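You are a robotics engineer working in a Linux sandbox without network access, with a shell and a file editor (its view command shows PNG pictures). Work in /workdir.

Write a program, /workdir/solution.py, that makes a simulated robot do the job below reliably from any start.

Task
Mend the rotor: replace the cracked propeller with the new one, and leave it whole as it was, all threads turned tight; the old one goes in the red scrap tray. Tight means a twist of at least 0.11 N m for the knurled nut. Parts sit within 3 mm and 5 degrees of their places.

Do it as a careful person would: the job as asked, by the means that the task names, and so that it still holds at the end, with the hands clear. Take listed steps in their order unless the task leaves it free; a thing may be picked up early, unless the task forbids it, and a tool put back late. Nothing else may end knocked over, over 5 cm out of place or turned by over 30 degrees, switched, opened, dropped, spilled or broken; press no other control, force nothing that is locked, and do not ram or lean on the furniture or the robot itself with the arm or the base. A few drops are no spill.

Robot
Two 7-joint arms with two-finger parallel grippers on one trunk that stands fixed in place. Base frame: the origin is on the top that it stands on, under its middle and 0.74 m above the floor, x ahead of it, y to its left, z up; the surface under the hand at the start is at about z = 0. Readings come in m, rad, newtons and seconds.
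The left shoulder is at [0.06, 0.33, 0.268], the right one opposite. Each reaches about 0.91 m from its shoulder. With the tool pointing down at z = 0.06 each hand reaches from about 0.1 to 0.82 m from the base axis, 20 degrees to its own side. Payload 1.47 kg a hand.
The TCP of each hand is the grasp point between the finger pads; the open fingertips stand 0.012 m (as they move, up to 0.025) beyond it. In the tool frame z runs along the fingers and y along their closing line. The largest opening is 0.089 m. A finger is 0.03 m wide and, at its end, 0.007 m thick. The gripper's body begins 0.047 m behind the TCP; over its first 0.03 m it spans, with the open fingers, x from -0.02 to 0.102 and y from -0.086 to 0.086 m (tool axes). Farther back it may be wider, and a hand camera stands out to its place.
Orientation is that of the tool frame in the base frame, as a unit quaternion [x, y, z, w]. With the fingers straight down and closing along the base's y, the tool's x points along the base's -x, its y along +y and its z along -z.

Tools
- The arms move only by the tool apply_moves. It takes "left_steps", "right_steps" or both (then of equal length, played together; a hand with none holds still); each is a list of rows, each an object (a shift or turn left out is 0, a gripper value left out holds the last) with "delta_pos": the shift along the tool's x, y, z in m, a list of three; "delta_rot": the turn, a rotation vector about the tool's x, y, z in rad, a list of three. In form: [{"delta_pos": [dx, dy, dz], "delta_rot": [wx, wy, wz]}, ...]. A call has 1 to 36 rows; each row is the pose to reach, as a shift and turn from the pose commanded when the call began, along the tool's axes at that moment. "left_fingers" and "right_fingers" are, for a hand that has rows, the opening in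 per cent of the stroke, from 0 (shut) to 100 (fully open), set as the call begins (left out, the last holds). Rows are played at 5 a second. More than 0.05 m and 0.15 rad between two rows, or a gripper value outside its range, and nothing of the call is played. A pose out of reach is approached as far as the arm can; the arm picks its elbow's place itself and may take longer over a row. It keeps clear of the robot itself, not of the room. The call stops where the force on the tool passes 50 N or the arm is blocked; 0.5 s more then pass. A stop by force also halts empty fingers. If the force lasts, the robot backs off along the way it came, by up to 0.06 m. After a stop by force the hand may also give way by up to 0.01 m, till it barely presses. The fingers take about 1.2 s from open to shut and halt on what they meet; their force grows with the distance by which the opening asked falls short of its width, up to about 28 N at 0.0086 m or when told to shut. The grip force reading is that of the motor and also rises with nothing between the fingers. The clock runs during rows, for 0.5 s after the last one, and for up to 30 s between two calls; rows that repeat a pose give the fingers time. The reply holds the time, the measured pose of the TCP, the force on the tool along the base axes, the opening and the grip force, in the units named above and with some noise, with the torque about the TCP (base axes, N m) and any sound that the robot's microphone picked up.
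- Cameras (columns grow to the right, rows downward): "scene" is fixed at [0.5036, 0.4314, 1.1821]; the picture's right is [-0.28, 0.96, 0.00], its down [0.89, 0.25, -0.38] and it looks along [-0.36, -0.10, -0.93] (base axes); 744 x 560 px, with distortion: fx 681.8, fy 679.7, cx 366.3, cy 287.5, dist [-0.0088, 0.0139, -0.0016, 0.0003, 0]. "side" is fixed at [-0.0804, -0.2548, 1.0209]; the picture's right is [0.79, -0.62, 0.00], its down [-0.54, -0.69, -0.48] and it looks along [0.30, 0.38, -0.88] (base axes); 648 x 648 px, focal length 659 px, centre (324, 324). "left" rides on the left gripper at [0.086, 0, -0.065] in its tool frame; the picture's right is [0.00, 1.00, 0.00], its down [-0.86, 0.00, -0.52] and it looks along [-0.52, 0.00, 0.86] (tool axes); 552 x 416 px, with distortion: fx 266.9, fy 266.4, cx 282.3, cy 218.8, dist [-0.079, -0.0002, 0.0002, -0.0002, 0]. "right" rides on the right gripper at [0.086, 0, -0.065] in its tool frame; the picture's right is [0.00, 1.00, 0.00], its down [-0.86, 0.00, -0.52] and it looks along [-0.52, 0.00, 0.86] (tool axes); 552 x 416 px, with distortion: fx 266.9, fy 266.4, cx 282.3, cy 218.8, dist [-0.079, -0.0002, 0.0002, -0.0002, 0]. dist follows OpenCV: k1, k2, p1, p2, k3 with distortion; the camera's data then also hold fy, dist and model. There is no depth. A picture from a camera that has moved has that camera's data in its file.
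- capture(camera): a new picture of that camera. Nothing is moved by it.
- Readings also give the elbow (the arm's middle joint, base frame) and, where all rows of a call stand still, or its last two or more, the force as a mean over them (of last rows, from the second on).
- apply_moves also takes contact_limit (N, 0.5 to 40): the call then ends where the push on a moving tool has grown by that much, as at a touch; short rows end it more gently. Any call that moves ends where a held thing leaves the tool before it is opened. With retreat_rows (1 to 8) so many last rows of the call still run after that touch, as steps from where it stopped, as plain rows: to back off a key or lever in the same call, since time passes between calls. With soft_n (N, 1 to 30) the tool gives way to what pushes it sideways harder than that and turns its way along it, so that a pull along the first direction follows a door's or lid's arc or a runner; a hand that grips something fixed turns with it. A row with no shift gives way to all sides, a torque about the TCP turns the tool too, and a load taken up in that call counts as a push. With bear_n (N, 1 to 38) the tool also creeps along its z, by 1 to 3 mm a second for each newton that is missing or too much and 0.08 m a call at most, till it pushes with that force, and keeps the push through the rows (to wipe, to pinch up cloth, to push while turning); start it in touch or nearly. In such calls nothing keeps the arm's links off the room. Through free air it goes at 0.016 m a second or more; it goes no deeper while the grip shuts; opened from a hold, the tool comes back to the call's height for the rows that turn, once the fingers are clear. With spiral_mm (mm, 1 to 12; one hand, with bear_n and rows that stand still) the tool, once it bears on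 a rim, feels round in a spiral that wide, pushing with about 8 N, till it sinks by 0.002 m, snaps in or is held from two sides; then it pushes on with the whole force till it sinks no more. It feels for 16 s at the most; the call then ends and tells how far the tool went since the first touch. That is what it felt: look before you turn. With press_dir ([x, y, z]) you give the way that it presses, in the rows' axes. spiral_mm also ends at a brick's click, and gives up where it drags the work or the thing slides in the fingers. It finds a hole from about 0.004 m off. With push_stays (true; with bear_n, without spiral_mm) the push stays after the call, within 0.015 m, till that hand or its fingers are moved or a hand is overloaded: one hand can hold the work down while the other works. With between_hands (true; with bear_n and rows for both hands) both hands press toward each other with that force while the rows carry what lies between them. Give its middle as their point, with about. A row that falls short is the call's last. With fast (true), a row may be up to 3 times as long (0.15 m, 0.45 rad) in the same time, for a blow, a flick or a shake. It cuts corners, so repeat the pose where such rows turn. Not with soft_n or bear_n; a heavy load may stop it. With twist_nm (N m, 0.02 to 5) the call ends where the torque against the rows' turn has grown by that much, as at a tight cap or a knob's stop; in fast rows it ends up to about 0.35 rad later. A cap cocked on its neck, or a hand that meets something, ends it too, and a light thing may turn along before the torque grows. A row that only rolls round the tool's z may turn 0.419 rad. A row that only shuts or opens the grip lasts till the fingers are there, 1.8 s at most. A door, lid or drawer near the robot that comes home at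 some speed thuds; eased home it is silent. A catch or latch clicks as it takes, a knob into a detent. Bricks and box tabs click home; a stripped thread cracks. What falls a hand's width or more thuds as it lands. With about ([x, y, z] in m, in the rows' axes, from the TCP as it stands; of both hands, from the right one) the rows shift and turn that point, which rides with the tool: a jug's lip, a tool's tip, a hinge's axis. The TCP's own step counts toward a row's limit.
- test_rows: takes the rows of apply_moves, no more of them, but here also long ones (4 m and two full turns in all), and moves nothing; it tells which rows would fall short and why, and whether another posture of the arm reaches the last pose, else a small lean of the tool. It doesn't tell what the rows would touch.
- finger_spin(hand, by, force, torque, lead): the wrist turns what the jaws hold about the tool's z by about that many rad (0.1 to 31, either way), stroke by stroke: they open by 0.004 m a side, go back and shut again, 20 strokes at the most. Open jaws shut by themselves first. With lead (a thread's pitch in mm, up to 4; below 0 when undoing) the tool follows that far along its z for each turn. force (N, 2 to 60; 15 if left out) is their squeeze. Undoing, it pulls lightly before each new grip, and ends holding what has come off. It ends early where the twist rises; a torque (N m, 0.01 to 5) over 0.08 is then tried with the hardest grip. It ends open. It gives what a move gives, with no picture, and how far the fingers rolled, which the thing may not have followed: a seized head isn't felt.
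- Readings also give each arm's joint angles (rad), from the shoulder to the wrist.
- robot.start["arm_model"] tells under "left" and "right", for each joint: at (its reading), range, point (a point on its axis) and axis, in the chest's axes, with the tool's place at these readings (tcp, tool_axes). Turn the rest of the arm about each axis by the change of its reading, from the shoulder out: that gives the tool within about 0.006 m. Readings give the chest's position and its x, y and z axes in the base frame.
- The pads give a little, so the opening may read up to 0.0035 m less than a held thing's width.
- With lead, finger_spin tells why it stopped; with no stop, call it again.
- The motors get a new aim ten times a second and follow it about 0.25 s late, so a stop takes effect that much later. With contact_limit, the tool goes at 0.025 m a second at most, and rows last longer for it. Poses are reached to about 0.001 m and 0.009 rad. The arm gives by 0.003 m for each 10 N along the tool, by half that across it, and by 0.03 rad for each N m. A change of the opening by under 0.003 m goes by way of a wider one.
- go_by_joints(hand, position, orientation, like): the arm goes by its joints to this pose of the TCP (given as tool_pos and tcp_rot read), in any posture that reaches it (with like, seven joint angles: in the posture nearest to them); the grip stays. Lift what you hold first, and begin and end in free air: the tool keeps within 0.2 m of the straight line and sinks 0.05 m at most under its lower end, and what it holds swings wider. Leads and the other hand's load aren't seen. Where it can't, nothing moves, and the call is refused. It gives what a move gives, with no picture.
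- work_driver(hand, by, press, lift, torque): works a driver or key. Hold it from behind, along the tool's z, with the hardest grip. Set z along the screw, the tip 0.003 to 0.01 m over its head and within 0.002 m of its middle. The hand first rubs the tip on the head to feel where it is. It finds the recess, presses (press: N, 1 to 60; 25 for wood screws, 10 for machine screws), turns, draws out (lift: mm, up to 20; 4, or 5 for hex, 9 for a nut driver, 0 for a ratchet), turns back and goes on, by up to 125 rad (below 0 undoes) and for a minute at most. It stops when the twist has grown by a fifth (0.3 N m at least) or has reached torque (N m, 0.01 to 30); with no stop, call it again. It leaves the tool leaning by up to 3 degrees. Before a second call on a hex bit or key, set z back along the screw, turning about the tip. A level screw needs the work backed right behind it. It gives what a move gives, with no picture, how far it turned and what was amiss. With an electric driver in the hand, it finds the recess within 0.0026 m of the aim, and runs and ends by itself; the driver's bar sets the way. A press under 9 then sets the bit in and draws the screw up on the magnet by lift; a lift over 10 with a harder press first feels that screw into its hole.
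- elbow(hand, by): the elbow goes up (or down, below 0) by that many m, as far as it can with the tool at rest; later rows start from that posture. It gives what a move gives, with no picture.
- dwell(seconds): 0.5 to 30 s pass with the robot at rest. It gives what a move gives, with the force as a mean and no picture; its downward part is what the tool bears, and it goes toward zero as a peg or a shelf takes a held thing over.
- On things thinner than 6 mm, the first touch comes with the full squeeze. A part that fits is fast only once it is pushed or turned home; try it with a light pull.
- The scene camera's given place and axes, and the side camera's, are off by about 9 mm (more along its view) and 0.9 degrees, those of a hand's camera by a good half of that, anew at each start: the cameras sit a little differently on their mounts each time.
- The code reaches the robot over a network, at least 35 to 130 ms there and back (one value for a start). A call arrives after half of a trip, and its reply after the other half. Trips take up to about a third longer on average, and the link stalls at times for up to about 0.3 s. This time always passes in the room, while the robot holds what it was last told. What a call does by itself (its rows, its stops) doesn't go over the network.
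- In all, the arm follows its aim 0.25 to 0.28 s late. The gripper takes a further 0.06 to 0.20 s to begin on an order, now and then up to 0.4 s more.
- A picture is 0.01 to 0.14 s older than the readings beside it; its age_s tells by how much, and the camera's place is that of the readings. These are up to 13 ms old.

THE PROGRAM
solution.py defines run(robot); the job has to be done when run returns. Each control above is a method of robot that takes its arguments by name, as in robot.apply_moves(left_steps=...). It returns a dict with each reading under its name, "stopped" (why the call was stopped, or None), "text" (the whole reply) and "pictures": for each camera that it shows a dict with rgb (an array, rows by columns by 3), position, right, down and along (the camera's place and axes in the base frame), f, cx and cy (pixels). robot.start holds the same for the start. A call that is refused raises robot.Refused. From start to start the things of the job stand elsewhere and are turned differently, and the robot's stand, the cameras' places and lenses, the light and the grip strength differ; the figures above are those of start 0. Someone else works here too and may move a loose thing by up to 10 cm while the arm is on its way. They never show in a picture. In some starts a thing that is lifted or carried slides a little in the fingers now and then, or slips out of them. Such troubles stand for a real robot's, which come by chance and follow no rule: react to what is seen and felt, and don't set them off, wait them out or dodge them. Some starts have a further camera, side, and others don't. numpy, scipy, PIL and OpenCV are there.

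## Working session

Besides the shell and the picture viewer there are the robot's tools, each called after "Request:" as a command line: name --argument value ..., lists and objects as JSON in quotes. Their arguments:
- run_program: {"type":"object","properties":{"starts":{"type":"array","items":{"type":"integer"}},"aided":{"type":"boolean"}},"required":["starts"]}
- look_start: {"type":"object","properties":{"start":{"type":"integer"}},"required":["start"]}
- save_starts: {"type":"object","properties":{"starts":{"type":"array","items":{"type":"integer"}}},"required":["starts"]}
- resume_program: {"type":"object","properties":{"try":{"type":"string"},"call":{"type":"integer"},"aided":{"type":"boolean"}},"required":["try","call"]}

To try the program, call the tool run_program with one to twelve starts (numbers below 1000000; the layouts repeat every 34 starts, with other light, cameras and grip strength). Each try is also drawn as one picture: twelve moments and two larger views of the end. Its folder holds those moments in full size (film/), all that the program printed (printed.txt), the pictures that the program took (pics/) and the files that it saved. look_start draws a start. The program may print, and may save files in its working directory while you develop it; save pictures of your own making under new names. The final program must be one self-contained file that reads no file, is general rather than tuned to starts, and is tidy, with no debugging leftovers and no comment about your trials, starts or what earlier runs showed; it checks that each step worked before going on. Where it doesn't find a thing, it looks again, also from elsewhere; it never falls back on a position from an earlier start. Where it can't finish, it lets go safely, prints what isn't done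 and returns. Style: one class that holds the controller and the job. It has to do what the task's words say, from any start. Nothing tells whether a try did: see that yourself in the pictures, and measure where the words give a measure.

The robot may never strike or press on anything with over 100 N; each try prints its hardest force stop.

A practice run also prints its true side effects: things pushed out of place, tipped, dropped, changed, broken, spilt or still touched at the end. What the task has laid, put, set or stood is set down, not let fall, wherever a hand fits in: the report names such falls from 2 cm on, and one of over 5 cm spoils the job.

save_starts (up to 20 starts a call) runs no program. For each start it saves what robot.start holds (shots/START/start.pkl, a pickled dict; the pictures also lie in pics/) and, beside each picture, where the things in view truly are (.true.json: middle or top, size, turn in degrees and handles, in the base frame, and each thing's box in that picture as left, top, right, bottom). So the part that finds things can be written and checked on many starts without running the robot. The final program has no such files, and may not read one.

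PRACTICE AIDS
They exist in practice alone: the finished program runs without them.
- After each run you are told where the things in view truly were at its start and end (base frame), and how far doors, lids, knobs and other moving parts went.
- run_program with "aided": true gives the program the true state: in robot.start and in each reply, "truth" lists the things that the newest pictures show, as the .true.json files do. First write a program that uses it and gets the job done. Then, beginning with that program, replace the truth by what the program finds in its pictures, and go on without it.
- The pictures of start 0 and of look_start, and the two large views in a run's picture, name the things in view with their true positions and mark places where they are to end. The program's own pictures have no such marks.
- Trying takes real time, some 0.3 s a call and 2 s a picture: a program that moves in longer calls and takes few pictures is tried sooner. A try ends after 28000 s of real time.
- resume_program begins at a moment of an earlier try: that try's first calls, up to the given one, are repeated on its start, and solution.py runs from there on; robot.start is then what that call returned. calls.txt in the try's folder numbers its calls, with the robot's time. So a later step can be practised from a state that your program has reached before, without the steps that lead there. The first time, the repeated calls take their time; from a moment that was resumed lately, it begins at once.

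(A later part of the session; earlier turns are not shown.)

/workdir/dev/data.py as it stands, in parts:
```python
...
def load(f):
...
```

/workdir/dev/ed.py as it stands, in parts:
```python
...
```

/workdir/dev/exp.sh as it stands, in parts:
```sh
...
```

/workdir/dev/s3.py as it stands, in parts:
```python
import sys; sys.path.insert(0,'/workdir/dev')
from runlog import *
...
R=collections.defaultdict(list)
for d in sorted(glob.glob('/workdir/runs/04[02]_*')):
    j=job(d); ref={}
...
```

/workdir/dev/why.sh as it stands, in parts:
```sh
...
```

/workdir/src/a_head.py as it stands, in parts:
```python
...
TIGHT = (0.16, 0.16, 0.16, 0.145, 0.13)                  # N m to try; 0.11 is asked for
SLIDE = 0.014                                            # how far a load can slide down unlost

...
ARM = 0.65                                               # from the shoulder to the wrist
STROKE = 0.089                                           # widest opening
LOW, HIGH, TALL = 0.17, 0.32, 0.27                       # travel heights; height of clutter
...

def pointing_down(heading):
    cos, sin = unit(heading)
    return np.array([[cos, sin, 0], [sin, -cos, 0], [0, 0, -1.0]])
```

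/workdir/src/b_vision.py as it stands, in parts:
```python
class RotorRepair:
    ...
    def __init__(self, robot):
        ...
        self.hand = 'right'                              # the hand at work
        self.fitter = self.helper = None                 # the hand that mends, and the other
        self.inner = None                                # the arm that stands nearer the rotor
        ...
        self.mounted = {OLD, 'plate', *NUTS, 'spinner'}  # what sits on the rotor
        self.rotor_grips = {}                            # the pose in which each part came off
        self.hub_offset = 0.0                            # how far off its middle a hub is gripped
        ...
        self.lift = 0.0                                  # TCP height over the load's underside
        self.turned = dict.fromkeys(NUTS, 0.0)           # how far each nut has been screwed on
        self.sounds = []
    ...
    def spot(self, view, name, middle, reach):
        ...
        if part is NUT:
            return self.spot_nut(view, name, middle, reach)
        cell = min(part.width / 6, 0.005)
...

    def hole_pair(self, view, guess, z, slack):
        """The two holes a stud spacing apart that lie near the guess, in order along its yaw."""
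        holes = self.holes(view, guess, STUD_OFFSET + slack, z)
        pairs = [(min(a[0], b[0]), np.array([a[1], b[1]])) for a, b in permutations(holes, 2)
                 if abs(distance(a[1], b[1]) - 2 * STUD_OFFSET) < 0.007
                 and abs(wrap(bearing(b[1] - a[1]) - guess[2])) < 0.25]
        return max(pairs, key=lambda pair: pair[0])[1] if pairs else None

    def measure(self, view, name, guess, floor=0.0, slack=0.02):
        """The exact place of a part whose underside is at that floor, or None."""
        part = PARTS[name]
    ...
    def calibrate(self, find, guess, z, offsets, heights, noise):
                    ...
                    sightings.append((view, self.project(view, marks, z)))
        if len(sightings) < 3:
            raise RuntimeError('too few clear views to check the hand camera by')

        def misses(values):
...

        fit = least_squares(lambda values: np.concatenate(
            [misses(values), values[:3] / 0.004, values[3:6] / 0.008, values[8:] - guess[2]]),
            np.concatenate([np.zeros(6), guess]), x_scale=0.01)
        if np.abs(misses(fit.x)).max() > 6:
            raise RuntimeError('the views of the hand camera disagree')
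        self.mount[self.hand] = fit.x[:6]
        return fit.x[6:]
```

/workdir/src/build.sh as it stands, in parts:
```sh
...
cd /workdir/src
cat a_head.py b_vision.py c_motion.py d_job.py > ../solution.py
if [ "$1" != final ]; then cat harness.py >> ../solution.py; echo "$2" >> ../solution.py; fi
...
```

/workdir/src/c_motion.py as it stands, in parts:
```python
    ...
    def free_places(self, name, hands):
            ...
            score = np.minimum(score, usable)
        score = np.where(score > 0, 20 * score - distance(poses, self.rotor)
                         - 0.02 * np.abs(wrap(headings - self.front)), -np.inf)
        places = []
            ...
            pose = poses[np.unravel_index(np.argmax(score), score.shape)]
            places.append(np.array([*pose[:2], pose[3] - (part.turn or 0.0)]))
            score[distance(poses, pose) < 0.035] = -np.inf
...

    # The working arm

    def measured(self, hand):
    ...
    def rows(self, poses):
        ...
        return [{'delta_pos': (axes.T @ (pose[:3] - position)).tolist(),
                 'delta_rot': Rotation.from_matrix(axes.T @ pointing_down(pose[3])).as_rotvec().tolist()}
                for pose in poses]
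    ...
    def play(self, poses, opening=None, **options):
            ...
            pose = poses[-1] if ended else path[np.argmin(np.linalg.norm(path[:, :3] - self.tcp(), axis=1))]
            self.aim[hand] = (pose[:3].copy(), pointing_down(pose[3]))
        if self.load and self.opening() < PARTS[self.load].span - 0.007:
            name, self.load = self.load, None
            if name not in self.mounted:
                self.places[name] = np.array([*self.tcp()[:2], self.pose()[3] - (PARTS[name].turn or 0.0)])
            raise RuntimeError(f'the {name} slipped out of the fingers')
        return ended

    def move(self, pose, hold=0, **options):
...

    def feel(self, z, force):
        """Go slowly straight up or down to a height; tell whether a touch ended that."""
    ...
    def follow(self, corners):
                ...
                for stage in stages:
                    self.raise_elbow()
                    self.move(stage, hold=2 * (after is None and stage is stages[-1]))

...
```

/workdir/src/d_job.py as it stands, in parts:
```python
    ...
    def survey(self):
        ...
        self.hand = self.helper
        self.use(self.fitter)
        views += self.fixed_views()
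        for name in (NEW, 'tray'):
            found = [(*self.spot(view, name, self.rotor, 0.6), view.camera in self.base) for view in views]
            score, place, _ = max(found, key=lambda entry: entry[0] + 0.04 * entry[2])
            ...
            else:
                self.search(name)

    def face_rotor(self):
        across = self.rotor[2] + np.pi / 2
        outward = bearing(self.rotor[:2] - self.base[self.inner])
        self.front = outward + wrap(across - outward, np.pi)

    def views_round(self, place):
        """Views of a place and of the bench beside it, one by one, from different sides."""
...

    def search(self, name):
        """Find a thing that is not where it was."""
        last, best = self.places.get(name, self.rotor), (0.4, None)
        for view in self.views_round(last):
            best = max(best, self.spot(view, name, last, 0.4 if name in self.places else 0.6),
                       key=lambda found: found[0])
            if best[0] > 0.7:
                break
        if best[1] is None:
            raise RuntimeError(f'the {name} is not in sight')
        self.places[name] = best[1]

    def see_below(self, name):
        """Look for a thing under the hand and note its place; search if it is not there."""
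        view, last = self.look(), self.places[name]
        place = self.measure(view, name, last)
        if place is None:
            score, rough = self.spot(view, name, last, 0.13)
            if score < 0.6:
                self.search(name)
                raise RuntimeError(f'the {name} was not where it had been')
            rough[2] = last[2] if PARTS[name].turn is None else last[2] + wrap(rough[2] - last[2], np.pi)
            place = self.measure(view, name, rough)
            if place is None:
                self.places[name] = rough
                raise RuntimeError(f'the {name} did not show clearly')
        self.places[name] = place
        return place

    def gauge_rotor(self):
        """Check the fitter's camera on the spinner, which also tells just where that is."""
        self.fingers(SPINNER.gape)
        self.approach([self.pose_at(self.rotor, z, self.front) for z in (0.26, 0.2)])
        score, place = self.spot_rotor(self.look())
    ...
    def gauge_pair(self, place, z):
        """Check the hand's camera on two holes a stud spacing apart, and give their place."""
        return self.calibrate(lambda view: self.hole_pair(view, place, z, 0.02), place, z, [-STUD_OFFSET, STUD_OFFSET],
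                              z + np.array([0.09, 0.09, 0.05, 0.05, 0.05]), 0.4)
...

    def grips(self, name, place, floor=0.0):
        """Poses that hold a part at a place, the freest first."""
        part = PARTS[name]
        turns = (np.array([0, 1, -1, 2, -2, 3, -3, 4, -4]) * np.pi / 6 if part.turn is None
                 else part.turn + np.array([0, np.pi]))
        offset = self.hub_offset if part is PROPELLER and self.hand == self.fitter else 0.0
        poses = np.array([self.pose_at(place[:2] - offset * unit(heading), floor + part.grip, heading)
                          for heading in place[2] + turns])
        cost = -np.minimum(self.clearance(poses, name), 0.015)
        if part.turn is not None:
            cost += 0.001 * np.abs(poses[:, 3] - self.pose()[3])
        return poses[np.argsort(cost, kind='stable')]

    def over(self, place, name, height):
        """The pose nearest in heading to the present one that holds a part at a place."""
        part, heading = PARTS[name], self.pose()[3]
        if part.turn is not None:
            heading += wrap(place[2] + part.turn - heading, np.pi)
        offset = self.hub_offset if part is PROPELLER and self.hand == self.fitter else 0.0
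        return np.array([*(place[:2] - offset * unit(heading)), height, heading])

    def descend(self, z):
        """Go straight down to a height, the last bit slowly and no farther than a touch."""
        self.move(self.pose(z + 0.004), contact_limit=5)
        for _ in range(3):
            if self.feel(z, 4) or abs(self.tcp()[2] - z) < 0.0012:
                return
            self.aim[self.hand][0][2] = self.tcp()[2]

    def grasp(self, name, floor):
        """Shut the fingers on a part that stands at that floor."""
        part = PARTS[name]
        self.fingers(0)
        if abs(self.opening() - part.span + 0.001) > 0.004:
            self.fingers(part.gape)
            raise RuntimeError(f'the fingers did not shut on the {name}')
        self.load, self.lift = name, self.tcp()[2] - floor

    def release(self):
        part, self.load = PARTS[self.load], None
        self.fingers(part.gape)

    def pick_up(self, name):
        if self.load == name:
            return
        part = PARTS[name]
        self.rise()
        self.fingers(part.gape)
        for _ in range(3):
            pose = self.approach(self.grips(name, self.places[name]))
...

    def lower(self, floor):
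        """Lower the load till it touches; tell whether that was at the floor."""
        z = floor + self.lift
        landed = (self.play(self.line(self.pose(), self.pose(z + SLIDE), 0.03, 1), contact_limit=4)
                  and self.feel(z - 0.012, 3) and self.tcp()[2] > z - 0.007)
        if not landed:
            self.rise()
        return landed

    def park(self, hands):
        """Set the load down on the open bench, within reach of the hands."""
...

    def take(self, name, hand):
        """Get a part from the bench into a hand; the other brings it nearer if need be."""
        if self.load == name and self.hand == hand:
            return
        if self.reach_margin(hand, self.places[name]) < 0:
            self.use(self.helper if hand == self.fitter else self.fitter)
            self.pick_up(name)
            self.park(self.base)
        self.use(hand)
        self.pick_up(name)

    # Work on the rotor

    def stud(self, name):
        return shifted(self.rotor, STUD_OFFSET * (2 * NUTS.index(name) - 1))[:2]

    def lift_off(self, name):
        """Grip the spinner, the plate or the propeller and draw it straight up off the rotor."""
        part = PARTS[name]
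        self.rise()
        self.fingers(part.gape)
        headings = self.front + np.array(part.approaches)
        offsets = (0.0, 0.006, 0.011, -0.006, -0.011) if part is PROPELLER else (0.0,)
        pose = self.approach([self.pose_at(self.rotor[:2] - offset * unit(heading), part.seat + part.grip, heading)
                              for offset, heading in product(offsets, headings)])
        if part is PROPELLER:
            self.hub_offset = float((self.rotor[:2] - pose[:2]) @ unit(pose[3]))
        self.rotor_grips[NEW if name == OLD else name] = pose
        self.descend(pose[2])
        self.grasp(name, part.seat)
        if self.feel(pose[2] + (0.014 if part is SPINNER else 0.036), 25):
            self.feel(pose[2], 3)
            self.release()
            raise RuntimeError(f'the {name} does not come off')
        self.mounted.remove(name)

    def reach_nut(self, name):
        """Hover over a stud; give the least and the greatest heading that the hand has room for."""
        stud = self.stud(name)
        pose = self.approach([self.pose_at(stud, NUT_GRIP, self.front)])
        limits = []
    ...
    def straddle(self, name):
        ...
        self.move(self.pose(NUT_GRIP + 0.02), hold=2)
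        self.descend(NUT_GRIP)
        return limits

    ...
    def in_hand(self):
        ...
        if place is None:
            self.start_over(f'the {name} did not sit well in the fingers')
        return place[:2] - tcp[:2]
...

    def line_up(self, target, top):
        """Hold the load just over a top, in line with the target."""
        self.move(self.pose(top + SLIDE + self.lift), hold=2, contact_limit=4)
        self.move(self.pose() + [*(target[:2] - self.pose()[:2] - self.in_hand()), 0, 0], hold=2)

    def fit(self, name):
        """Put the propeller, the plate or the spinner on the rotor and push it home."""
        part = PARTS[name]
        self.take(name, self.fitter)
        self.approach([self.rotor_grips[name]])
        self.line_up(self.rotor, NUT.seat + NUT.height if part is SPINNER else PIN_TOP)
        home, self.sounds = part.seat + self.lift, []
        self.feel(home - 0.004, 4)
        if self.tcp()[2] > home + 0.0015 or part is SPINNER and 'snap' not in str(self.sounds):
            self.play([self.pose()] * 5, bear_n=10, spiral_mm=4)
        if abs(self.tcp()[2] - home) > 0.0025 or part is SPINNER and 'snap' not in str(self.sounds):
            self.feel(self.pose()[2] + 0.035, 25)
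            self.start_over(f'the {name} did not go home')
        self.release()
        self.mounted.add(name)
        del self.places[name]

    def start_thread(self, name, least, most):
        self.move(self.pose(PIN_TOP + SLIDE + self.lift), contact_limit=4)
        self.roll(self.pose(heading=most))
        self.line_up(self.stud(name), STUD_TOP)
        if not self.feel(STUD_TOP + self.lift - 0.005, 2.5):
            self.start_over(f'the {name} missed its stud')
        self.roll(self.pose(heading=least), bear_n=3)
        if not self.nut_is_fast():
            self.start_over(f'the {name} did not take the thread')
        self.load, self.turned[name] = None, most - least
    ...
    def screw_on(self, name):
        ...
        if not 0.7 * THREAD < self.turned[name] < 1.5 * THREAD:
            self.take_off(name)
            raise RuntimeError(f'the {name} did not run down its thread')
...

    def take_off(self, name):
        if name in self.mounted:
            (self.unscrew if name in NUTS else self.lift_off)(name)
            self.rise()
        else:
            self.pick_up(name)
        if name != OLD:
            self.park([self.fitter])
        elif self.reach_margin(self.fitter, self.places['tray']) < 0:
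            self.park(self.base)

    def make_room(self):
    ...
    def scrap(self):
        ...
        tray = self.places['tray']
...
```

View /tmp/a.png

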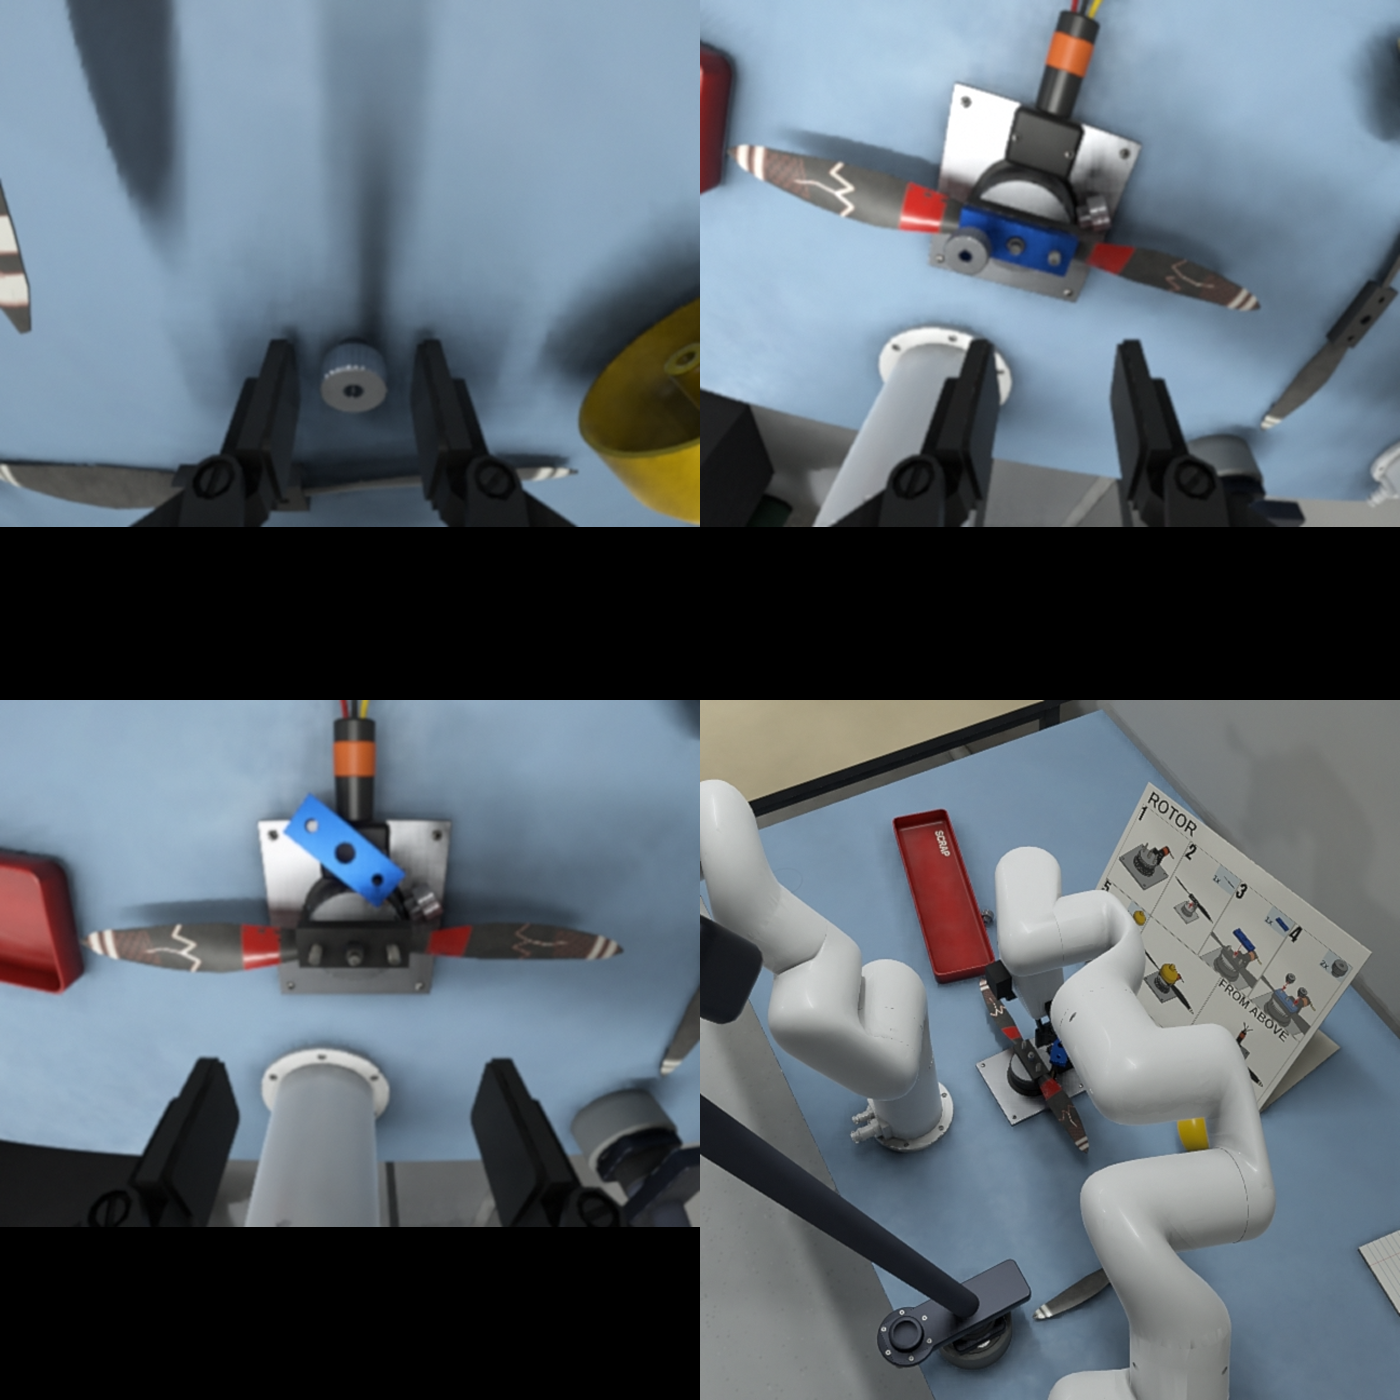

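```bash
cd /workdir; cp -r src dev/src_v1; cat > /tmp/p1.py <<'E'
import sys; sys.path.insert(0,'/workdir/dev')
from ed import sub, method
A,B,C,D='a_head.py','b_vision.py','c_motion.py','d_job.py'
sub(A,'''SLIDE = 0.014 ''','''FLOORS = 0.015 * np.arange(6)                            # heights on which a fallen part may lie
SLIDE = 0.014 ''')
sub(A,'''STROKE = 0.089 ''','''EYE_AHEAD, EYE_ABOVE = 0.086, 0.065                      # from the TCP to the hand's camera
STROKE = 0.089 ''')
sub(A,'''def pointing_down(heading):
    cos, sin = unit(heading)
    return np.array([[cos, sin, 0], [sin, -cos, 0], [0, 0, -1.0]])
''','''def pointing_down(heading, lean=0.0):
    """The tool's axes; a lean raises the side on which the camera is."""
    return Rotation.from_euler('ZYX', [heading, -lean, np.pi]).as_matrix()
''')
sub(B,'''        self.fitter = self.helper''','''        self.lean = 0.0                                  # how far it is tipped from straight down
        self.fitter = self.helper''')
sub(B,'''        self.rotor_grips = {} ''','''        self.astray = set()                              # what has fallen or could not be gripped
        self.misses = []                                 # grips that were tried on such a part
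        self.rotor_grips = {} ''')
sub(B,'''        self.turned = dict''','''        self.ahead = 0.0                                 # how far the load's middle is from the TCP
        self.turned = dict''')
method(B,'spot_nut','')
method(B,'spot','''
    def agreed(self, views, layer, points, z):
        """A layer as the views agree on it: solid where all show that, a colour as many do."""
        seen = np.array([self.from_above(view, layer, points, z, np.nan) for view in views])
        if layer == 'solid':
            return np.nan_to_num(seen, nan=1.0).min(axis=0)
        return np.nansum(seen, axis=0) / np.isfinite(seen).sum(axis=0, dtype=np.float32).clip(1)

    def spot(self, views, name, middle, reach, floor=0.0):
        """A score of up to 1 for the likeliest place of a thing on that floor, and that place."""
        part = PARTS[name]
        cell = min(part.width / 6, 0.005)
        points = grid(middle, reach + part.length / 2 + 0.03, cell)
        solid, yellow, red, blue = (self.agreed(views, layer, points, floor + part.waist)
                                    for layer in ('solid', 'yellow', 'red', 'blue'))
        if name in self.astray:
            solid *= (1 - red) * self.used_to_be_bare(points, name)
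        slim = cv2.morphologyEx(solid, cv2.MORPH_TOPHAT, disc(0.025, cell)) * (1 - yellow) * (1 - blue)
        layers = cv2.merge([{'slim': slim, 'yellow': yellow, 'red': red, 'blue': blue}[part.colour],
                            red if part is TRAY else solid, red])
        boxes = [(round((part.width + more) / cell) | 1, round((part.length + more) / cell) | 1)
                 for more in (-0.3 * part.width, 0.016, 0.044)]
        areas, half = np.prod(boxes, axis=1), len(points) // 2
        best = (0.0, None)
        for yaw in [0.0] if part.turn is None else np.arange(0, np.pi, 0.017 / part.length):
            turn = cv2.getRotationMatrix2D((half, half), -np.degrees(yaw), 1)
            turned = cv2.warpAffine(layers, turn, points.shape[:2])
            body, gap, rim = (cv2.boxFilter(turned, -1, box, normalize=False) for box in boxes)
            crowding = (rim - gap)[..., 1] / (areas[2] - areas[1])
            score = body[..., 0] / areas[0] - (3.0 if part is NUT else 0.7) * crowding
            score *= distance(points, middle) < reach
            if part is PROPELLER and name not in self.astray:
                score *= (body[..., 2] > 0.05 * areas[0]) == (name == OLD)
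            peak = np.unravel_index(np.argmax(score), score.shape)
            if score[peak] > best[0]:
                place = shifted(np.array([*middle[:2], yaw]), *(cell * (np.array(peak) - half)))
                best = (float(score[peak]), place)
        return best

    def used_to_be_bare(self, points, name):
        """Where the bench was once seen and no part but that one has been put since."""
        bare = on_map(self.empty[0.0], points)
        for other in self.places.keys() - {name, 'tray'}:
            part = PARTS[other]
            bare &= ~within(points, self.places[other], part.length + 0.012, part.width + 0.012)
        return bare
''')
method(B,'hole_pair','''
    def hole_pair(self, view, guess, z, slack):
        """The two holes a stud spacing apart that lie near the guess, in order along its yaw."""
        best = (0.0, None)
        for (shade, first), (other, second) in permutations(self.holes(view, guess, STUD_OFFSET + slack, z), 2):
            score = min(shade, other) * (1 - ((distance(first, second) - 2 * STUD_OFFSET) / 0.007) ** 2)
            if score > best[0] and abs(wrap(bearing(second - first) - guess[2])) < 0.25:
                best = (score, np.array([first, second]))
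        return best[1]
''')
sub(B,'''        if len(sightings) < 3:
            raise RuntimeError('too few clear views to check the hand camera by')
''','')
sub(B,'''        fit = least_squares(lambda values: np.concatenate(
            [misses(values), values[:3] / 0.004, values[3:6] / 0.008, values[8:] - guess[2]]),
            np.concatenate([np.zeros(6), guess]), x_scale=0.01)
        if np.abs(misses(fit.x)).max() > 6:
            raise RuntimeError('the views of the hand camera disagree')
        self.mount[self.hand] = fit.x[:6]
        return fit.x[6:]
''','''        while len(sightings) > 2:
            fit = least_squares(lambda values: np.concatenate(
                [misses(values), values[:3] / 0.004, values[3:6] / 0.008, values[8:] - guess[2]]),
                np.concatenate([np.zeros(6), guess]), x_scale=0.01).x
            worst = np.abs(misses(fit)).reshape(len(sightings), -1).max(axis=1)
            if worst.max() < 6:
                self.mount[self.hand] = fit[:6]
                return fit[6:]
            del sightings[np.argmax(worst)]
        raise RuntimeError('too few clear views to check the hand camera by')
''')
# motion
sub(C,'''axes.T @ pointing_down(pose[3])).as_rotvec().tolist()}''','''axes.T @ pointing_down(pose[3], self.lean)).as_rotvec().tolist()}''')
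sub(C,'''(pose[:3].copy(), pointing_down(pose[3]))''','''(pose[:3].copy(), pointing_down(pose[3], self.lean))''')
sub(C,'''        if self.load and self.opening() < PARTS[self.load].span - 0.007:
            name, self.load = self.load, None
            if name not in self.mounted:
                self.places[name] = np.array([*self.tcp()[:2], self.pose()[3] - (PARTS[name].turn or 0.0)])
            raise RuntimeError(f'the {name} slipped out of the fingers')
        return ended
''','''        if self.load and ('left the tool' in text or not self.holds(self.load)):
            name, self.load = self.load, None
            if name not in self.mounted:
                self.places[name] = self.place_at(self.pose(), name)
            self.lose(name, 'slipped out of the fingers')
        return ended

    def holds(self, name):
        """Whether the shut fingers stand as far apart as a part is wide."""
        if name in self.astray:
            return self.opening() > 0.005
        return abs(self.opening() - PARTS[name].span + 0.001) < (0.006 if self.load else 0.004)

    def lose(self, name, what):
        """Give up the present try, and have a loose part looked for afresh."""
        if name not in self.mounted:
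            self.astray.add(name)
        raise RuntimeError(f'the {name} {what}')

    @staticmethod
    def place_at(pose, name):
        """The place of a part that is held at a pose."""
        return np.array([*pose[:2], pose[3] - (PARTS[name].turn or 0.0)])
''')
sub(C,'''places.append(np.array([*pose[:2], pose[3] - (part.turn or 0.0)]))''','''places.append(self.place_at(pose, name))''')
sub(C,'''20 * score - distance(poses, self.rotor)
''','''20 * score - distance(poses, self.rotor) - 0.1 * (poses[..., 0] < 0.15)
''')
sub(C,'''    def feel(self''','''    def tip(self, lean):
        """Lean the hand about the line on which its fingers shut; moves then keep that lean."""
        for self.lean in np.linspace(self.lean, lean, 1 + int(np.ceil(abs(lean - self.lean) / 0.13)))[1:]:
            self.move(self.pose())

    def feel(self''')
sub(C,'''        self.rise()
        for pose in poses:''','''        self.rise()
        self.tip(0.0)
        for pose in poses:''')
sub(C,'''                    self.raise_elbow()
''','''                    if distance(stage, self.base[self.hand]) < 0.58:
                        self.raise_elbow()
''')
sub(C,'''    # The working arm
''','''    def tipping_poses(self, name):
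        """Poses at which the hand can lie far back over the open bench, best first."""
        points, base = self.cells[::4, ::4].reshape(-1, 2), self.base[self.hand]
        points = points[(distance(points, base) > 0.51) & (self.reach_margin(self.hand, points) > 0.02)]
        poses = np.array([(*point, 0.1, bearing(point - base) + turn)
                          for point, turn in product(points, (0, 0.4, -0.4))])
        heights = self.heights(name)
        gap = np.minimum(self.room((heights > 0) | ~self.empty[0.0], poses, [(0.01, 0, 0.04)]),
                         self.room(heights > 0.02, poses, [(-0.06, 0, 0.075), (-0.17, 0, 0.055)]))
        order = np.argsort(distance(poses, self.rotor) - 20 * np.minimum(gap, 0.03))
        return poses[order[gap[order] > 0][:5]]

    # The working arm
''')
# job
sub(D,'''self.spot(view, name, self.rotor, 0.6)''','''self.spot([view], name, self.rotor, 0.6)''')
sub(D,'''            else:
                self.search(name)

    def face_rotor''','''            else:
                self.search(name)
        self.empty[0.0] |= within(self.cells, self.places[NEW], PROPELLER.length + 0.02, PROPELLER.width + 0.02)

    def face_rotor''')
method(D,'views_round','''
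    def look_down_on(self, point):
        """Views of a point from four sides, from as nearly over it as the arm gets."""
        base = self.base[self.hand]
        azimuth = bearing(point - base)
        point = base + unit(azimuth) * np.clip(distance(point, base), 0.4, 0.62)
        self.approach([self.pose_at(point, HIGH, azimuth + turn) for turn in (0, 1.5, -1.5)])
        return self.look_round()
''')
method(D,'search','''
    def search(self, name):
        """Look for a thing where it was and round about; note its place and give the floor that it lies on."""
        last, best = self.places.get(name, self.rotor)[:2], (0.35, None, None)
        floors = FLOORS if name in self.astray and name not in NUTS else [0.0]
        for point in (last, *(last + 0.25 * unit(self.front + np.arange(4) * np.pi / 2))):
            with suppress(RuntimeError):
                views = self.look_down_on(point)
                for floor in floors if views else []:
                    score, place = self.spot(views, name, point, 0.25, floor)
                    if score - floor > best[0]:
                        best = (score - floor, place, floor)
            if best[0] > 0.6:
                break
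        if best[1] is None:
            raise RuntimeError(f'the {name} is not in sight')
        self.places[name] = best[1]
        return best[2]
''')
method(D,'see_below','''
    def see_below(self, name):
        """Look for a thing under the hand and note its place."""
        view, last = self.look(), self.places[name]
        place = self.measure(view, name, last)
        if place is None and name not in NUTS:
            score, rough = self.spot([view], name, last, 0.13)
            if score > 0.6:
                rough[2] = last[2] if PARTS[name].turn is None else last[2] + wrap(rough[2] - last[2], np.pi)
                place = self.measure(view, name, rough)
                self.places[name] = rough
                if place is None and distance(rough, last) > 0.02:
                    raise RuntimeError(f'the {name} has moved')
        if place is None:
            self.lose(name, 'does not show where it was')
        self.places[name] = place
        return place
''')
sub(D,'''        self.fingers(SPINNER.gape)
        self.approach([self.pose_at(self.rotor, LOW, self.front)])''','''        self.use(self.fitter)
        self.fingers(SPINNER.gape)
        self.approach([self.pose_at(self.rotor, LOW, self.front)])''')
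method(D,'grips','''
    def grips(self, name, place, floor=0.0):
        """Poses that hold a part at a place, the freest first and those that missed it last."""
        part = PARTS[name]
        turns = (np.array([0, 1, -1, 2, -2, 3, -3, 4, -4]) * np.pi / 6 if part.turn is None
                 else part.turn + np.array([0, np.pi]))
        groping = name in self.astray and not self.load
        offsets = (0.0, 0.009, -0.009) if groping else (self.grip_offset(name),)
        poses = np.array([self.pose_at(place[:2] - offset * unit(heading), floor + part.grip, heading)
                          for offset, heading in product(offsets, place[2] + turns)])
        cost = 0.3 * distance(poses, place) - np.minimum(self.clearance(poses, name), 0.015)
        if part.turn is not None:
            cost += 0.001 * np.abs(poses[:, 3] - self.pose()[3])
        for miss in self.misses if groping else []:
            cost += 0.02 * (distance(poses, miss) < 0.006) * (np.abs(wrap(poses[:, 3] - miss[3], np.pi)) < 0.6)
        return poses[np.argsort(cost.round(5), kind='stable')]

    def grip_offset(self, name):
        return self.hub_offset if PARTS[name] is PROPELLER and self.hand == self.fitter else 0.0
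''')
sub(D,'''        offset = self.hub_offset if part is PROPELLER and self.hand == self.fitter else 0.0
        return np.array([*(place[:2] - offset * unit(heading)), height, heading])''','''        return np.array([*(place[:2] - self.grip_offset(name) * unit(heading)), height, heading])''')
method(D,'descend','''
    def descend(self, z):
        """Go straight down to a height, the last bit slowly; tell whether a touch stopped that early."""
        if not self.play(self.line(self.pose(), self.pose(z + 0.004), 0.03, 1), contact_limit=5):
            return True
        for _ in range(3):
            if self.feel(z, 4) or abs(self.tcp()[2] - z) < 0.0012:
                break
            self.aim[self.hand][0][2] = self.tcp()[2]
        return False
''')
method(D,'grasp','''
    def grasp(self, name, floor):
        """Shut the fingers on a part that stands at that floor."""
        self.fingers(0)
        if not self.holds(name):
            self.fingers(PARTS[name].gape)
            self.lose(name, 'is not between the fingers')
        self.load, self.lift = name, self.tcp()[2] - floor

    def pull(self, height):
        """Draw the gripped part straight up, and let go of it if it holds fast."""
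        name, z = self.load, self.pose()[2]
        if self.feel(z + height, 25):
            self.feel(z, 3)
            self.release()
            raise RuntimeError(f'the {name} does not come off')
''')
method(D,'pick_up','''
    def hand_for(self, name, hand):
        """That hand, unless a thing lies beyond its reach and less so for the other."""
        return max(self.base, key=lambda each: (min(self.reach_margin(each, self.places[name]), 0), each == hand))

    def pick_up(self, name, hand):
        """Pick a part up from the bench, with that hand if it reaches."""
        part = PARTS[name]
        for _ in range(3):
            self.use(self.hand_for(name, hand))
            self.rise()
            self.fingers(part.gape)
            pose = self.approach(self.grips(name, self.places[name]))
            place = self.see_below(name)
            if apart(self.over(place, name, pose[2]), pose) < 0.025:
                break
        else:
            raise RuntimeError(f'the {name} does not stay in one place')
        if self.hand not in self.mount and part is PROPELLER:
            place = self.places[name] = self.gauge_pair(place, part.height)
            self.move(self.pose(heading=pose[3]))
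        self.move(self.over(place, name, part.height + 0.055), hold=2, contact_limit=5)
        if distance(self.see_below(name), place) > 0.012:
            raise RuntimeError(f'the {name} has moved')
        self.move(self.over(self.places[name], name, part.height + 0.055), hold=2)
        if self.descend(part.grip):
            self.lose(name, 'is hemmed in')
        self.grasp(name, 0.0)
        self.ahead = self.sight_load()[0]
        if part is PROPELLER:
            self.draw_out(self.places[name])
        self.rise()
''')
method(D,'lower','''
    def lower(self, floor):
        """Lower the load till it touches; tell whether that was at the floor."""
        z = floor + self.lift
        landed = (self.play(self.line(self.pose(), self.pose(z + SLIDE), 0.03, 1), contact_limit=4)
                  and self.feel(z - 0.035, 3))
        if not landed:
            self.rise()
        return landed
''')
method(D,'park','''
    def set_down(self, hands):
        """Set the load down on the open bench, within reach of the hands."""
        name = self.load
        places = self.free_places(name, hands)
        pose = self.approach([pose for place in places for pose in self.grips(name, place)[:2]])
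        if not self.lower(0.0):
            self.empty[0.0][distance(self.cells, pose) < 0.03] = False
            raise RuntimeError(f'the {name} did not come to rest on the bench')
        self.release()
        self.places[name] = self.place_at(pose, name)

    def park(self, hands):
        """Set the load down and see that it lies there."""
        name = self.load
        self.set_down(hands)
        self.move(self.pose(PARTS[name].height + 0.055), hold=2)
        if name not in self.astray:
            self.see_below(name)
        self.rise()
''')
method(D,'take','''
    def take(self, name, hand):
        """Get a part from the bench into a hand; the other brings it nearer if need be."""
        for _ in range(3):
            if not self.load:
                self.pick_up(name, hand)
            if self.hand == hand:
                return
            self.park(self.base)
        raise RuntimeError(f'the {name} stays beyond the reach of the {hand} hand')

    # Parts that have gone astray

    def retrieve(self, name):
        """Find a part, grip it however it lies and stand it on the open bench."""
        part = PARTS[name]
        self.rise()
        self.fingers(STROKE)
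        floor = self.search(name)
        if part is not TRAY:
            if distance(self.places[name], self.rotor) < 0.035:
                floor = max(floor, part.seat)
            self.use(self.hand_for(name, self.hand))
            self.fingers(part.gape)
            self.misses.append(self.approach(self.grips(name, self.places[name], floor)))
            self.descend(floor + part.grip - 0.004)
            self.grasp(name, floor - 0.012)
            self.pull(0.03)
            self.misses.clear()
            self.set_down({self.hand, self.fitter})
            if part is NUT:
                self.stand_up(name)
            self.rise()
        self.astray.remove(name)

    def squeeze(self, heading):
        """Centre a nut on the bench between the fingers and give its width, just over its middle."""
        self.move(self.pose(0.055))
        self.roll(self.pose(heading=heading), wait=2, opening=SPINNER.gape)
        self.descend(NUT.grip + 0.0045)
        self.fingers(0)
        width = self.opening()
        self.fingers(SPINNER.gape)
        return width

    def stand_up(self, name):
        """Tip the nut under the hand over till it is round to the touch, as when its head is up."""
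        for _ in range(6):
            heading = self.pose()[3]
            across = heading - np.copysign(np.pi / 2, heading - bearing(self.tcp()[:2] - self.base[self.hand]))
            widths = np.array([self.squeeze(across), self.squeeze(heading)])
            if widths.min() < 0.005:
                break
            amiss = np.abs(widths - NUT.span + 0.001)
            if np.ptp(widths) < 0.001 and amiss.max() < 0.002:
                return
            self.tip_over(name, across if amiss[0] < amiss[1] - 0.001 else heading)
        raise RuntimeError(f'the {name} does not stand upright')

    def tip_over(self, name, heading):
        """Grip a nut leaning one way and set it down leaning far the other: it falls on its next face."""
        forward, back = -0.21, 1.05
        held = np.array([-0.006, 0.0, 0.021])
        middle = np.array([*self.pose()[:2], NUT.waist])
        self.move(self.pose(0.06))
        self.roll(self.pose(heading=heading))
        self.tip(forward)
        tcp = middle - pointing_down(heading, forward) @ held
        self.move(np.array([*tcp[:2], 0.06, heading]), hold=2)
        self.descend(tcp[2])
        self.grasp(name, 0.0)
        pose = self.approach(self.tipping_poses(name))
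        self.tip(back)
        if not self.lower(0.0):
            raise RuntimeError(f'the {name} did not come to rest on the bench')
        self.release()
        self.places[name] = np.array([*(pose[:3] + pointing_down(pose[3], back) @ held)[:2], pose[3]])
        self.rise()
        self.tip(0.0)
        self.move(np.array([*self.places[name][:2], LOW, pose[3]]))
''')
sub(D,'''        part = PARTS[name]
        self.rise()
        self.fingers(part.gape)
        headings =''','''        part = PARTS[name]
        self.use(self.fitter)
        self.rise()
        self.fingers(part.gape)
        headings =''')
sub(D,'''        self.descend(pose[2])
        self.grasp(name, part.seat)
        if self.feel(pose[2] + (0.014 if part is SPINNER else 0.036), 25):
            self.feel(pose[2], 3)
            self.release()
            raise RuntimeError(f'the {name} does not come off')
        self.mounted.remove(name)
''','''        self.descend(pose[2])
        self.grasp(name, part.seat)
        self.pull(0.014 if part is SPINNER else 0.036)
        self.mounted.remove(name)
''')
sub(D,'''        self.rise()
        self.fingers(NUT_GAPE)
        limits''','''        self.use(self.fitter)
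        self.rise()
        self.fingers(NUT_GAPE)
        limits''')
sub(D,'''        self.descend(NUT_GRIP)
''','''        if self.descend(NUT_GRIP):
            raise RuntimeError(f'the fingers did not go round the {name}')
''')
method(D,'start_over','')
method(D,'in_hand','''
    def sight_load(self):
        """How far ahead of the TCP and aside the hand's camera shows the load's middle."""
        name = self.load
        if name == 'spinner':                            # its knob is hidden; it centres itself
            return np.zeros(2)
        view = self.look()
        floor = view.position[2] - EYE_ABOVE - self.lift
        place = self.measure(view, name, self.place_at(self.pose(), name), floor)
        if place is None:
            self.lose(name, 'does not sit well in the fingers')
        axes = pointing_down(bearing(view.axes[0]) + np.pi / 2)[:2, :2]
        return (place[:2] - view.position[:2]) @ axes + [EYE_AHEAD, 0]
''')
method(D,'line_up','''
    def line_up(self, target, top):
        """Hold the load just over a top, in line with the target.

        If it seems to have come nearer the camera since it was gripped, it has slid down.
        """
        self.move(self.pose(top + SLIDE + self.lift), hold=2, contact_limit=4)
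        ahead, aside = self.sight_load()
        self.lift += (EYE_ABOVE + self.lift - PARTS[self.load].height) * (ahead - self.ahead) / (EYE_AHEAD - ahead)
        pose = self.pose()
        pose[:2] = target[:2] - pointing_down(pose[3])[:2, :2] @ [self.ahead, aside]
        self.move(pose, hold=2)
''')
method(D,'fit','''
    def fit(self, name):
        """Put the propeller, the plate or the spinner on the rotor and push it home."""
        part = PARTS[name]
        self.take(name, self.fitter)
        self.approach([self.rotor_grips[name]])
        self.line_up(self.rotor, NUT.seat + NUT.height if part is SPINNER else PIN_TOP)
        home, self.sounds = part.seat + self.lift, []

        def is_home():
            if part is SPINNER:
                return 'snap' in str(self.sounds) and self.tcp()[2] < home + SLIDE
            return abs(self.tcp()[2] - home) < 0.0025

        self.feel(home - 0.004, 4)
        if not is_home() or self.tcp()[2] > home + 0.0015:
            self.play([self.pose()] * 5, bear_n=10, spiral_mm=4)
        if not is_home():
            self.pull(0.035)
            raise RuntimeError(f'the {name} did not go home')
        self.release()
        self.mounted.add(name)
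        del self.places[name]
''')
sub(D,'''self.start_over(f'the {name} missed its stud')''','''raise RuntimeError(f'the {name} missed its stud')''')
sub(D,'''self.start_over(f'the {name} did not take the thread')''','''raise RuntimeError(f'the {name} did not take the thread')''')
sub(D,'''self.start_over('the old propeller did not go into the tray')''','''raise RuntimeError('the old propeller did not go into the tray')''')
method(D,'take_off','''
    def take_off(self, name):
        """Take a part off and park it; the old propeller stays in a hand that reaches the tray."""
        if name in self.mounted:
            (self.unscrew if name in NUTS else self.lift_off)(name)
            self.rise()
            if name != OLD:
                self.park([self.fitter])
            elif self.hand_for('tray', self.fitter) != self.fitter:
                self.park(self.base)
''')
sub(D,'''        if self.reach_margin(self.fitter, self.places['tray']) < 0:
            self.places[OLD]''','''        if self.hand_for('tray', self.fitter) != self.fitter:
            self.places[OLD]''')
sub(D,'''        reaches = self.reach_margin(self.fitter, self.places['tray']) >= 0
        self.take(OLD, self.fitter if reaches else self.helper)
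''','''        self.take(OLD, self.hand_for('tray', self.fitter))
''')
method(D,'persist','''
    def recover(self):
        """Empty the hand, so that the next try grips afresh, and fetch back what has gone astray."""
        if self.load:
            self.park({self.hand, self.fitter})
        for name in sorted(self.astray):
            self.retrieve(name)

    def persist(self, step, *arguments):
        """Do a step, starting it over after each setback."""
        for tries in range(1, TRIES + 1):
            try:
                if tries > 1:
                    self.recover()
                return step(*arguments)
            except self.setbacks as setback:
                if tries == TRIES:
                    raise
                print(f'Trying again: {setback}.')
''')
E
python3 /tmp/p1.py && sed -i "s/tighten upright inspect/tighten retrieve stand_up tip_over set_down recover/; s/in_hand free_places/sight_load squeeze search free_places/; s/pick_up park use search/pick_up park use/; /if name == 'in_hand'/d" src/harness.py && src/build.sh dev "TRIES=4"; python3 -m pyflakes solution.py 2>/dev/null | head
```

```text
1385 ../solution.py
```

```bash
cd /workdir; cat > /tmp/p2.py <<'E'
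import sys; sys.path.insert(0,'/workdir/dev')
from ed import sub, method
A,B,C,D='a_head.py','b_vision.py','c_motion.py','d_job.py'
method(C,'holds','''
    def holds(self, name):
        """Whether the shut fingers stand as far apart as a part is wide."""
        if name in self.astray:
            return self.opening() > 0.005
        excess = self.opening() - PARTS[name].span + 0.001
        return excess > -0.006 if self.load else abs(excess) < 0.004
''')
E
python3 /tmp/p2.py
cat > dev/xbase.py <<'E'

def tru(job, name):
    return [(t['name'], t.get('centre'), t['size'], t['yaw'], t.get('tilt')) for t in job.robot.truth if name in t['name']]
def drop(job, to=None, step=0.03):
    """let the load fall while moving to a pose, as a slip would"""
    name = job.load; job.load = None; here = job.pose()
    poses = job.line(here, to, step, 0.14) if to is not None else [here] * 3
    job.play(poses, job.opening() + 0.008)
    job.places[name] = job.place_at(job.pose(), name); job.astray.add(name)
def report(job, key, cams=('scene', 'side', None)):
    a = []
    for c in cams:
        if c is None or c in job.robot.start['pictures']: job.robot.capture(camera=c or job.hand); a += tru(job, key)
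    a = {str(t[1]): t for t in a}
    print(key, [(t[1], t[3], t[4]) for t in a.values()])
    return list(a.values())
def again(job):
    for k in range(4):
        try: return job.recover()
        except job.setbacks as e: print('  setback', e)
    raise SystemError
E
cat > dev/x1.py <<'E'
def EXPERIMENT(job):
    for k, (at, d) in enumerate([((0.42, 0.12), (0.09, -0.03)), ((0.38, 0.0), (-0.04, 0.11)), ((0.45, -0.05), (0.0, 0.12)), ((0.35, 0.1), (0.1, -0.1))]):
        name = NUTS[k % 2]
        job.take(name, 'right')
        p = job.approach([job.pose_at(at, LOW, job.front)])
        drop(job, p + [*d, 0, 0.3], 0.04)
        report(job, 'nut', ('scene', None))
        again(job)
        report(job, 'nut', (None,))
E
dev/exp.sh 040 8 07 dev/x1.py
```

```text
state07_213.pkl
```

Request:
resume_program --try "040_start8" --call 213 --aided true

```text
start 8: the program ran to its end; ended at 416 s after 13 calls; force stops 0; side effects: rotor nut0 is still touched; picture: runs/044_start8/film.png
truly, at the start (base frame, m): new propeller middle [0.243, -0.012, 0.007], turned -175.0 degrees; clamp plate middle [0.245, 0.3, 0.059], turned -90.0 degrees; spinner middle [0.245, 0.3, 0.091], turned -90.0 degrees; cracked propeller middle [0.245, 0.3, 0.049], turned -90.0 degrees; red scrap tray top [0.281, 0.692, 0.004], turned -103.0 degrees; rotor leaflet middle [0.552, 0.308, 0.133], turned -79.0 degrees
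truly, at the end (base frame, m): new propeller middle [0.243, -0.012, 0.007], turned -175.0 degrees; clamp plate middle [0.245, 0.3, 0.059], turned -90.0 degrees; knurled nut middle [0.181, 0.079, 0.01], turned -108.0 degrees; knurled nut middle [0.301, 0.079, 0.01], turned -19.0 degrees; spinner middle [0.359, 0.16, 0.028], turned -120.0 degrees; cracked propeller middle [0.245, 0.3, 0.049], turned -90.0 degrees; red scrap tray top [0.281, 0.692, 0.004], turned -103.0 degrees; rotor leaflet middle [0.552, 0.308, 0.133], turned -79.0 degrees; scrap tray middle [0.281, 0.692, 0.015], turned -103.0 degrees
 in take
    self.pick_up(name, hand)
    ~~~~~~~~~~~~^^^^^^^^^^^^
  File "solution.py", line 1346, in wrapped
    try: r = fn(self, *a, **k)
             ~~^^^^^^^^^^^^^^^
  File "solution.py", line 905, in pick_up
    self.ahead = self.sight_load()[0]
                 ~~~~~~~~~~~~~~~^^
  File "solution.py", line 1346, in wrapped
    try: r = fn(self, *a, **k)
             ~~^^^^^^^^^^^^^^^
  File "solution.py", line 1118, in sight_load
    self.lose(name, 'does not sit well in the fingers')
    ~~~~~~~~~^^^^^^^^^^^^^^^^^^^^^^^^^^^^^^^^^^^^^^^^^^
  File "solution.py", line 550, in lose
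    raise RuntimeError(f'the {name} {what}')
RuntimeError: the first nut does not sit well in the fingers

calls 226 sim 416 real 25 cpu 1
```

```bash
cd /workdir; W=220 dev/why.sh 044 8 1 14; ls runs/044_start8/pics | tail -4; python3 -c "
import sys,glob; sys.path.insert(0,'dev')
from sheet import sheet
sheet(sorted(glob.glob('runs/044_start8/pics/*.png'))[-2:],'/tmp/a.png',2,w=700)"
```

```text
   T new propeller [0.243, -0.012, 0.007] -175.0 0; clamp plate [0.245, 0.3, 0.059] -90.0 0; knurled nut [0.181, 0.08, 0.01] -109.0 0; knurled nut [0.301, 0.079, 0.01] -19.0 0; spinner [0.359, 0.16, 0.028] -120.0 0; crac
   = measure right first nut [ 0.1814  0.0795 -0.0036] -> [ 0.1815  0.0796 -0.0036]
#219 t=408 R n=5 {'cl': 5} [0.1796, 0.0805, 0.0753] psi -0.1 F [-0.2, 0.6, 0.3] op 0.0399
#220 capture right
   = measure right first nut [ 0.1815  0.0796 -0.0036] -> [ 0.1814  0.0797 -0.0036]
#221 t=410 R n=3  [0.1805, 0.0801, 0.0745] psi -0.1 F [0.6, -1.0, -0.9] op 0.0399
#222 t=412 R n=2 {'cl': 5} [0.1812, 0.0802, 0.037] psi -0.1 F [0.0, 0.9, -0.2] op 0.0399
#223 t=413 R n=3 {'cl': 4} [0.1802, 0.0792, 0.0344] psi -0.1 F [-0.3, -0.2, 0.8] op 0.0399
#224 t=414 R n=1 {'cl': 4} [0.1799, 0.0786, 0.033] psi -0.1 F [0.9, 0.5, -0.1] op 0.0399
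>> grasp first nut 0.0000
#225 t=416 R n=5 {'f': 0.0} [0.1798, 0.0786, 0.0331] psi -0.1 F [-0.1, -0.6, 0.0] op 0.0216
#226 capture right
   T knurled nut [0.181, 0.079, 0.01] -108.0 0;
   = measure right first nut [ 0.1813  0.0797 -0.0033] 0.0008 -> None
!! sight_load: RuntimeError the first nut does not sit well in the fingers
260_right.json
260_right.png
266_right.json
266_right.png
```

View /tmp/a.png

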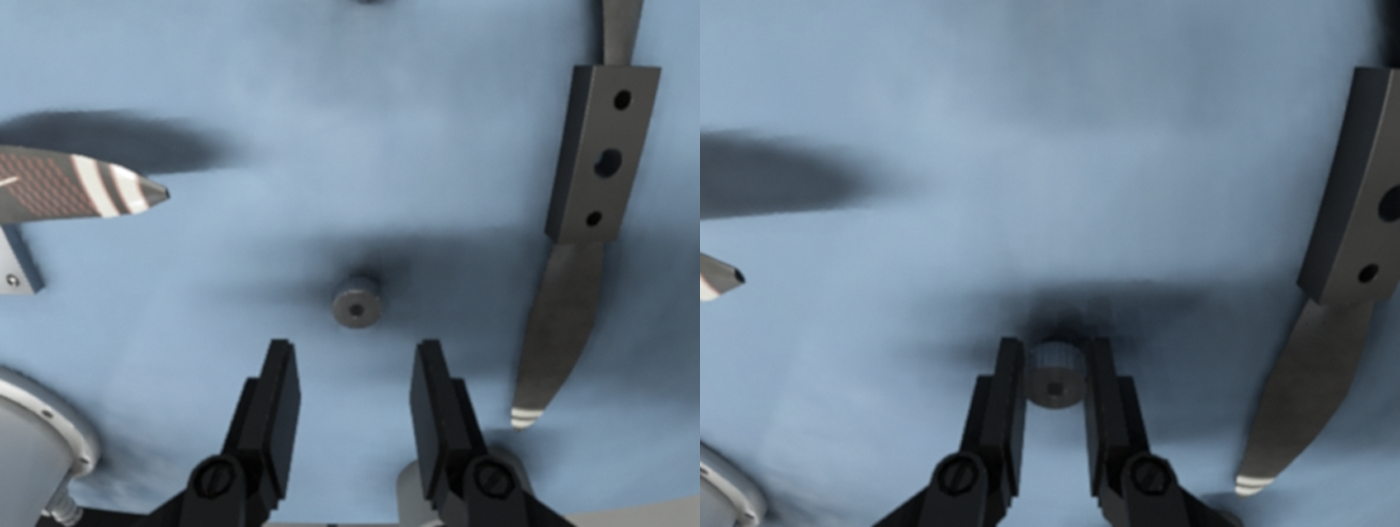

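```bash
cd /workdir; cat > dev/s4.py <<'E'
import sys; sys.path.insert(0,'/workdir/dev')
from runlog import *
import solution as S, collections
np.set_printoptions(precision=2,suppress=True,linewidth=200)
num=lambda s:np.array(s.replace(',',' ').split(),float)
j=job('/workdir/runs/040_start8'); v=j.develop('right',load('/workdir/runs/044_start8/pics/266_right.png'))
print([(round(s,2),(1000*(p-[0.1813,0.0797])).round(1)) for s,p in j.holes(v,np.array([0.1813,0.0797]),0.02,0.0198)])
R=collections.defaultdict(list)
for d in sorted(glob.glob('/workdir/runs/04[02]_*')):
    j=job(d)
    for c in captures(d):
        if c['cam'] not in('left','right'): continue
        a='\n'.join(c['after']); m=re.search(r'= measure \w+ (\w+ nut) \[(.*?)\] ?(\S*) -> \[(.*)\]',a)
        if not m: continue
        p=load(c['file']); j.mount=c['mount']; v=j.develop(c['cam'],p)
        h=j.holes(v,num(m.group(2)),0.02,0.019+float(m.group(3) or 0))
        R['hand' if m.group(3) else 'z%.2f'%p['position'][2]].append((h[0][0],h[1][0] if len(h)>1 else 0))
for k,v in R.items():
    v=np.array(v); print(k,len(v),np.sort(v[:,0])[:6],np.median(v[:,0]).round(2),'second',np.sort(v[:,1])[-4:])
E
python3 dev/s4.py 2>&1 | tail
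```

```text
[(0.27, array([ 0.8, -1.5]))]
z0.14 93 [0.55 0.63 0.66 0.67 0.7  0.81] 1.03 second [0.41 0.41 0.41 0.48]
z0.24 30 [0.37 0.43 0.49 0.5  0.52 0.56] 0.72 second [0.29 0.3  0.32 0.33]
z0.10 44 [0.61 0.83 0.84 0.85 0.88 0.9 ] 1.11 second [0.5  0.58 0.61 0.67]
hand 43 [0.52 0.57 0.6  0.63 0.64 0.66] 0.81 second [0.27 0.3  0.31 0.49]
z0.23 19 [0.33 0.43 0.49 0.5  0.55 0.56] 0.63 second [0.26 0.26 0.28 0.28]
z0.39 4 [0.57 0.8  0.86 1.14] 0.83 second [0. 0. 0. 0.]
z0.38 2 [1.   1.01] 1.01 second [0. 0.]
```

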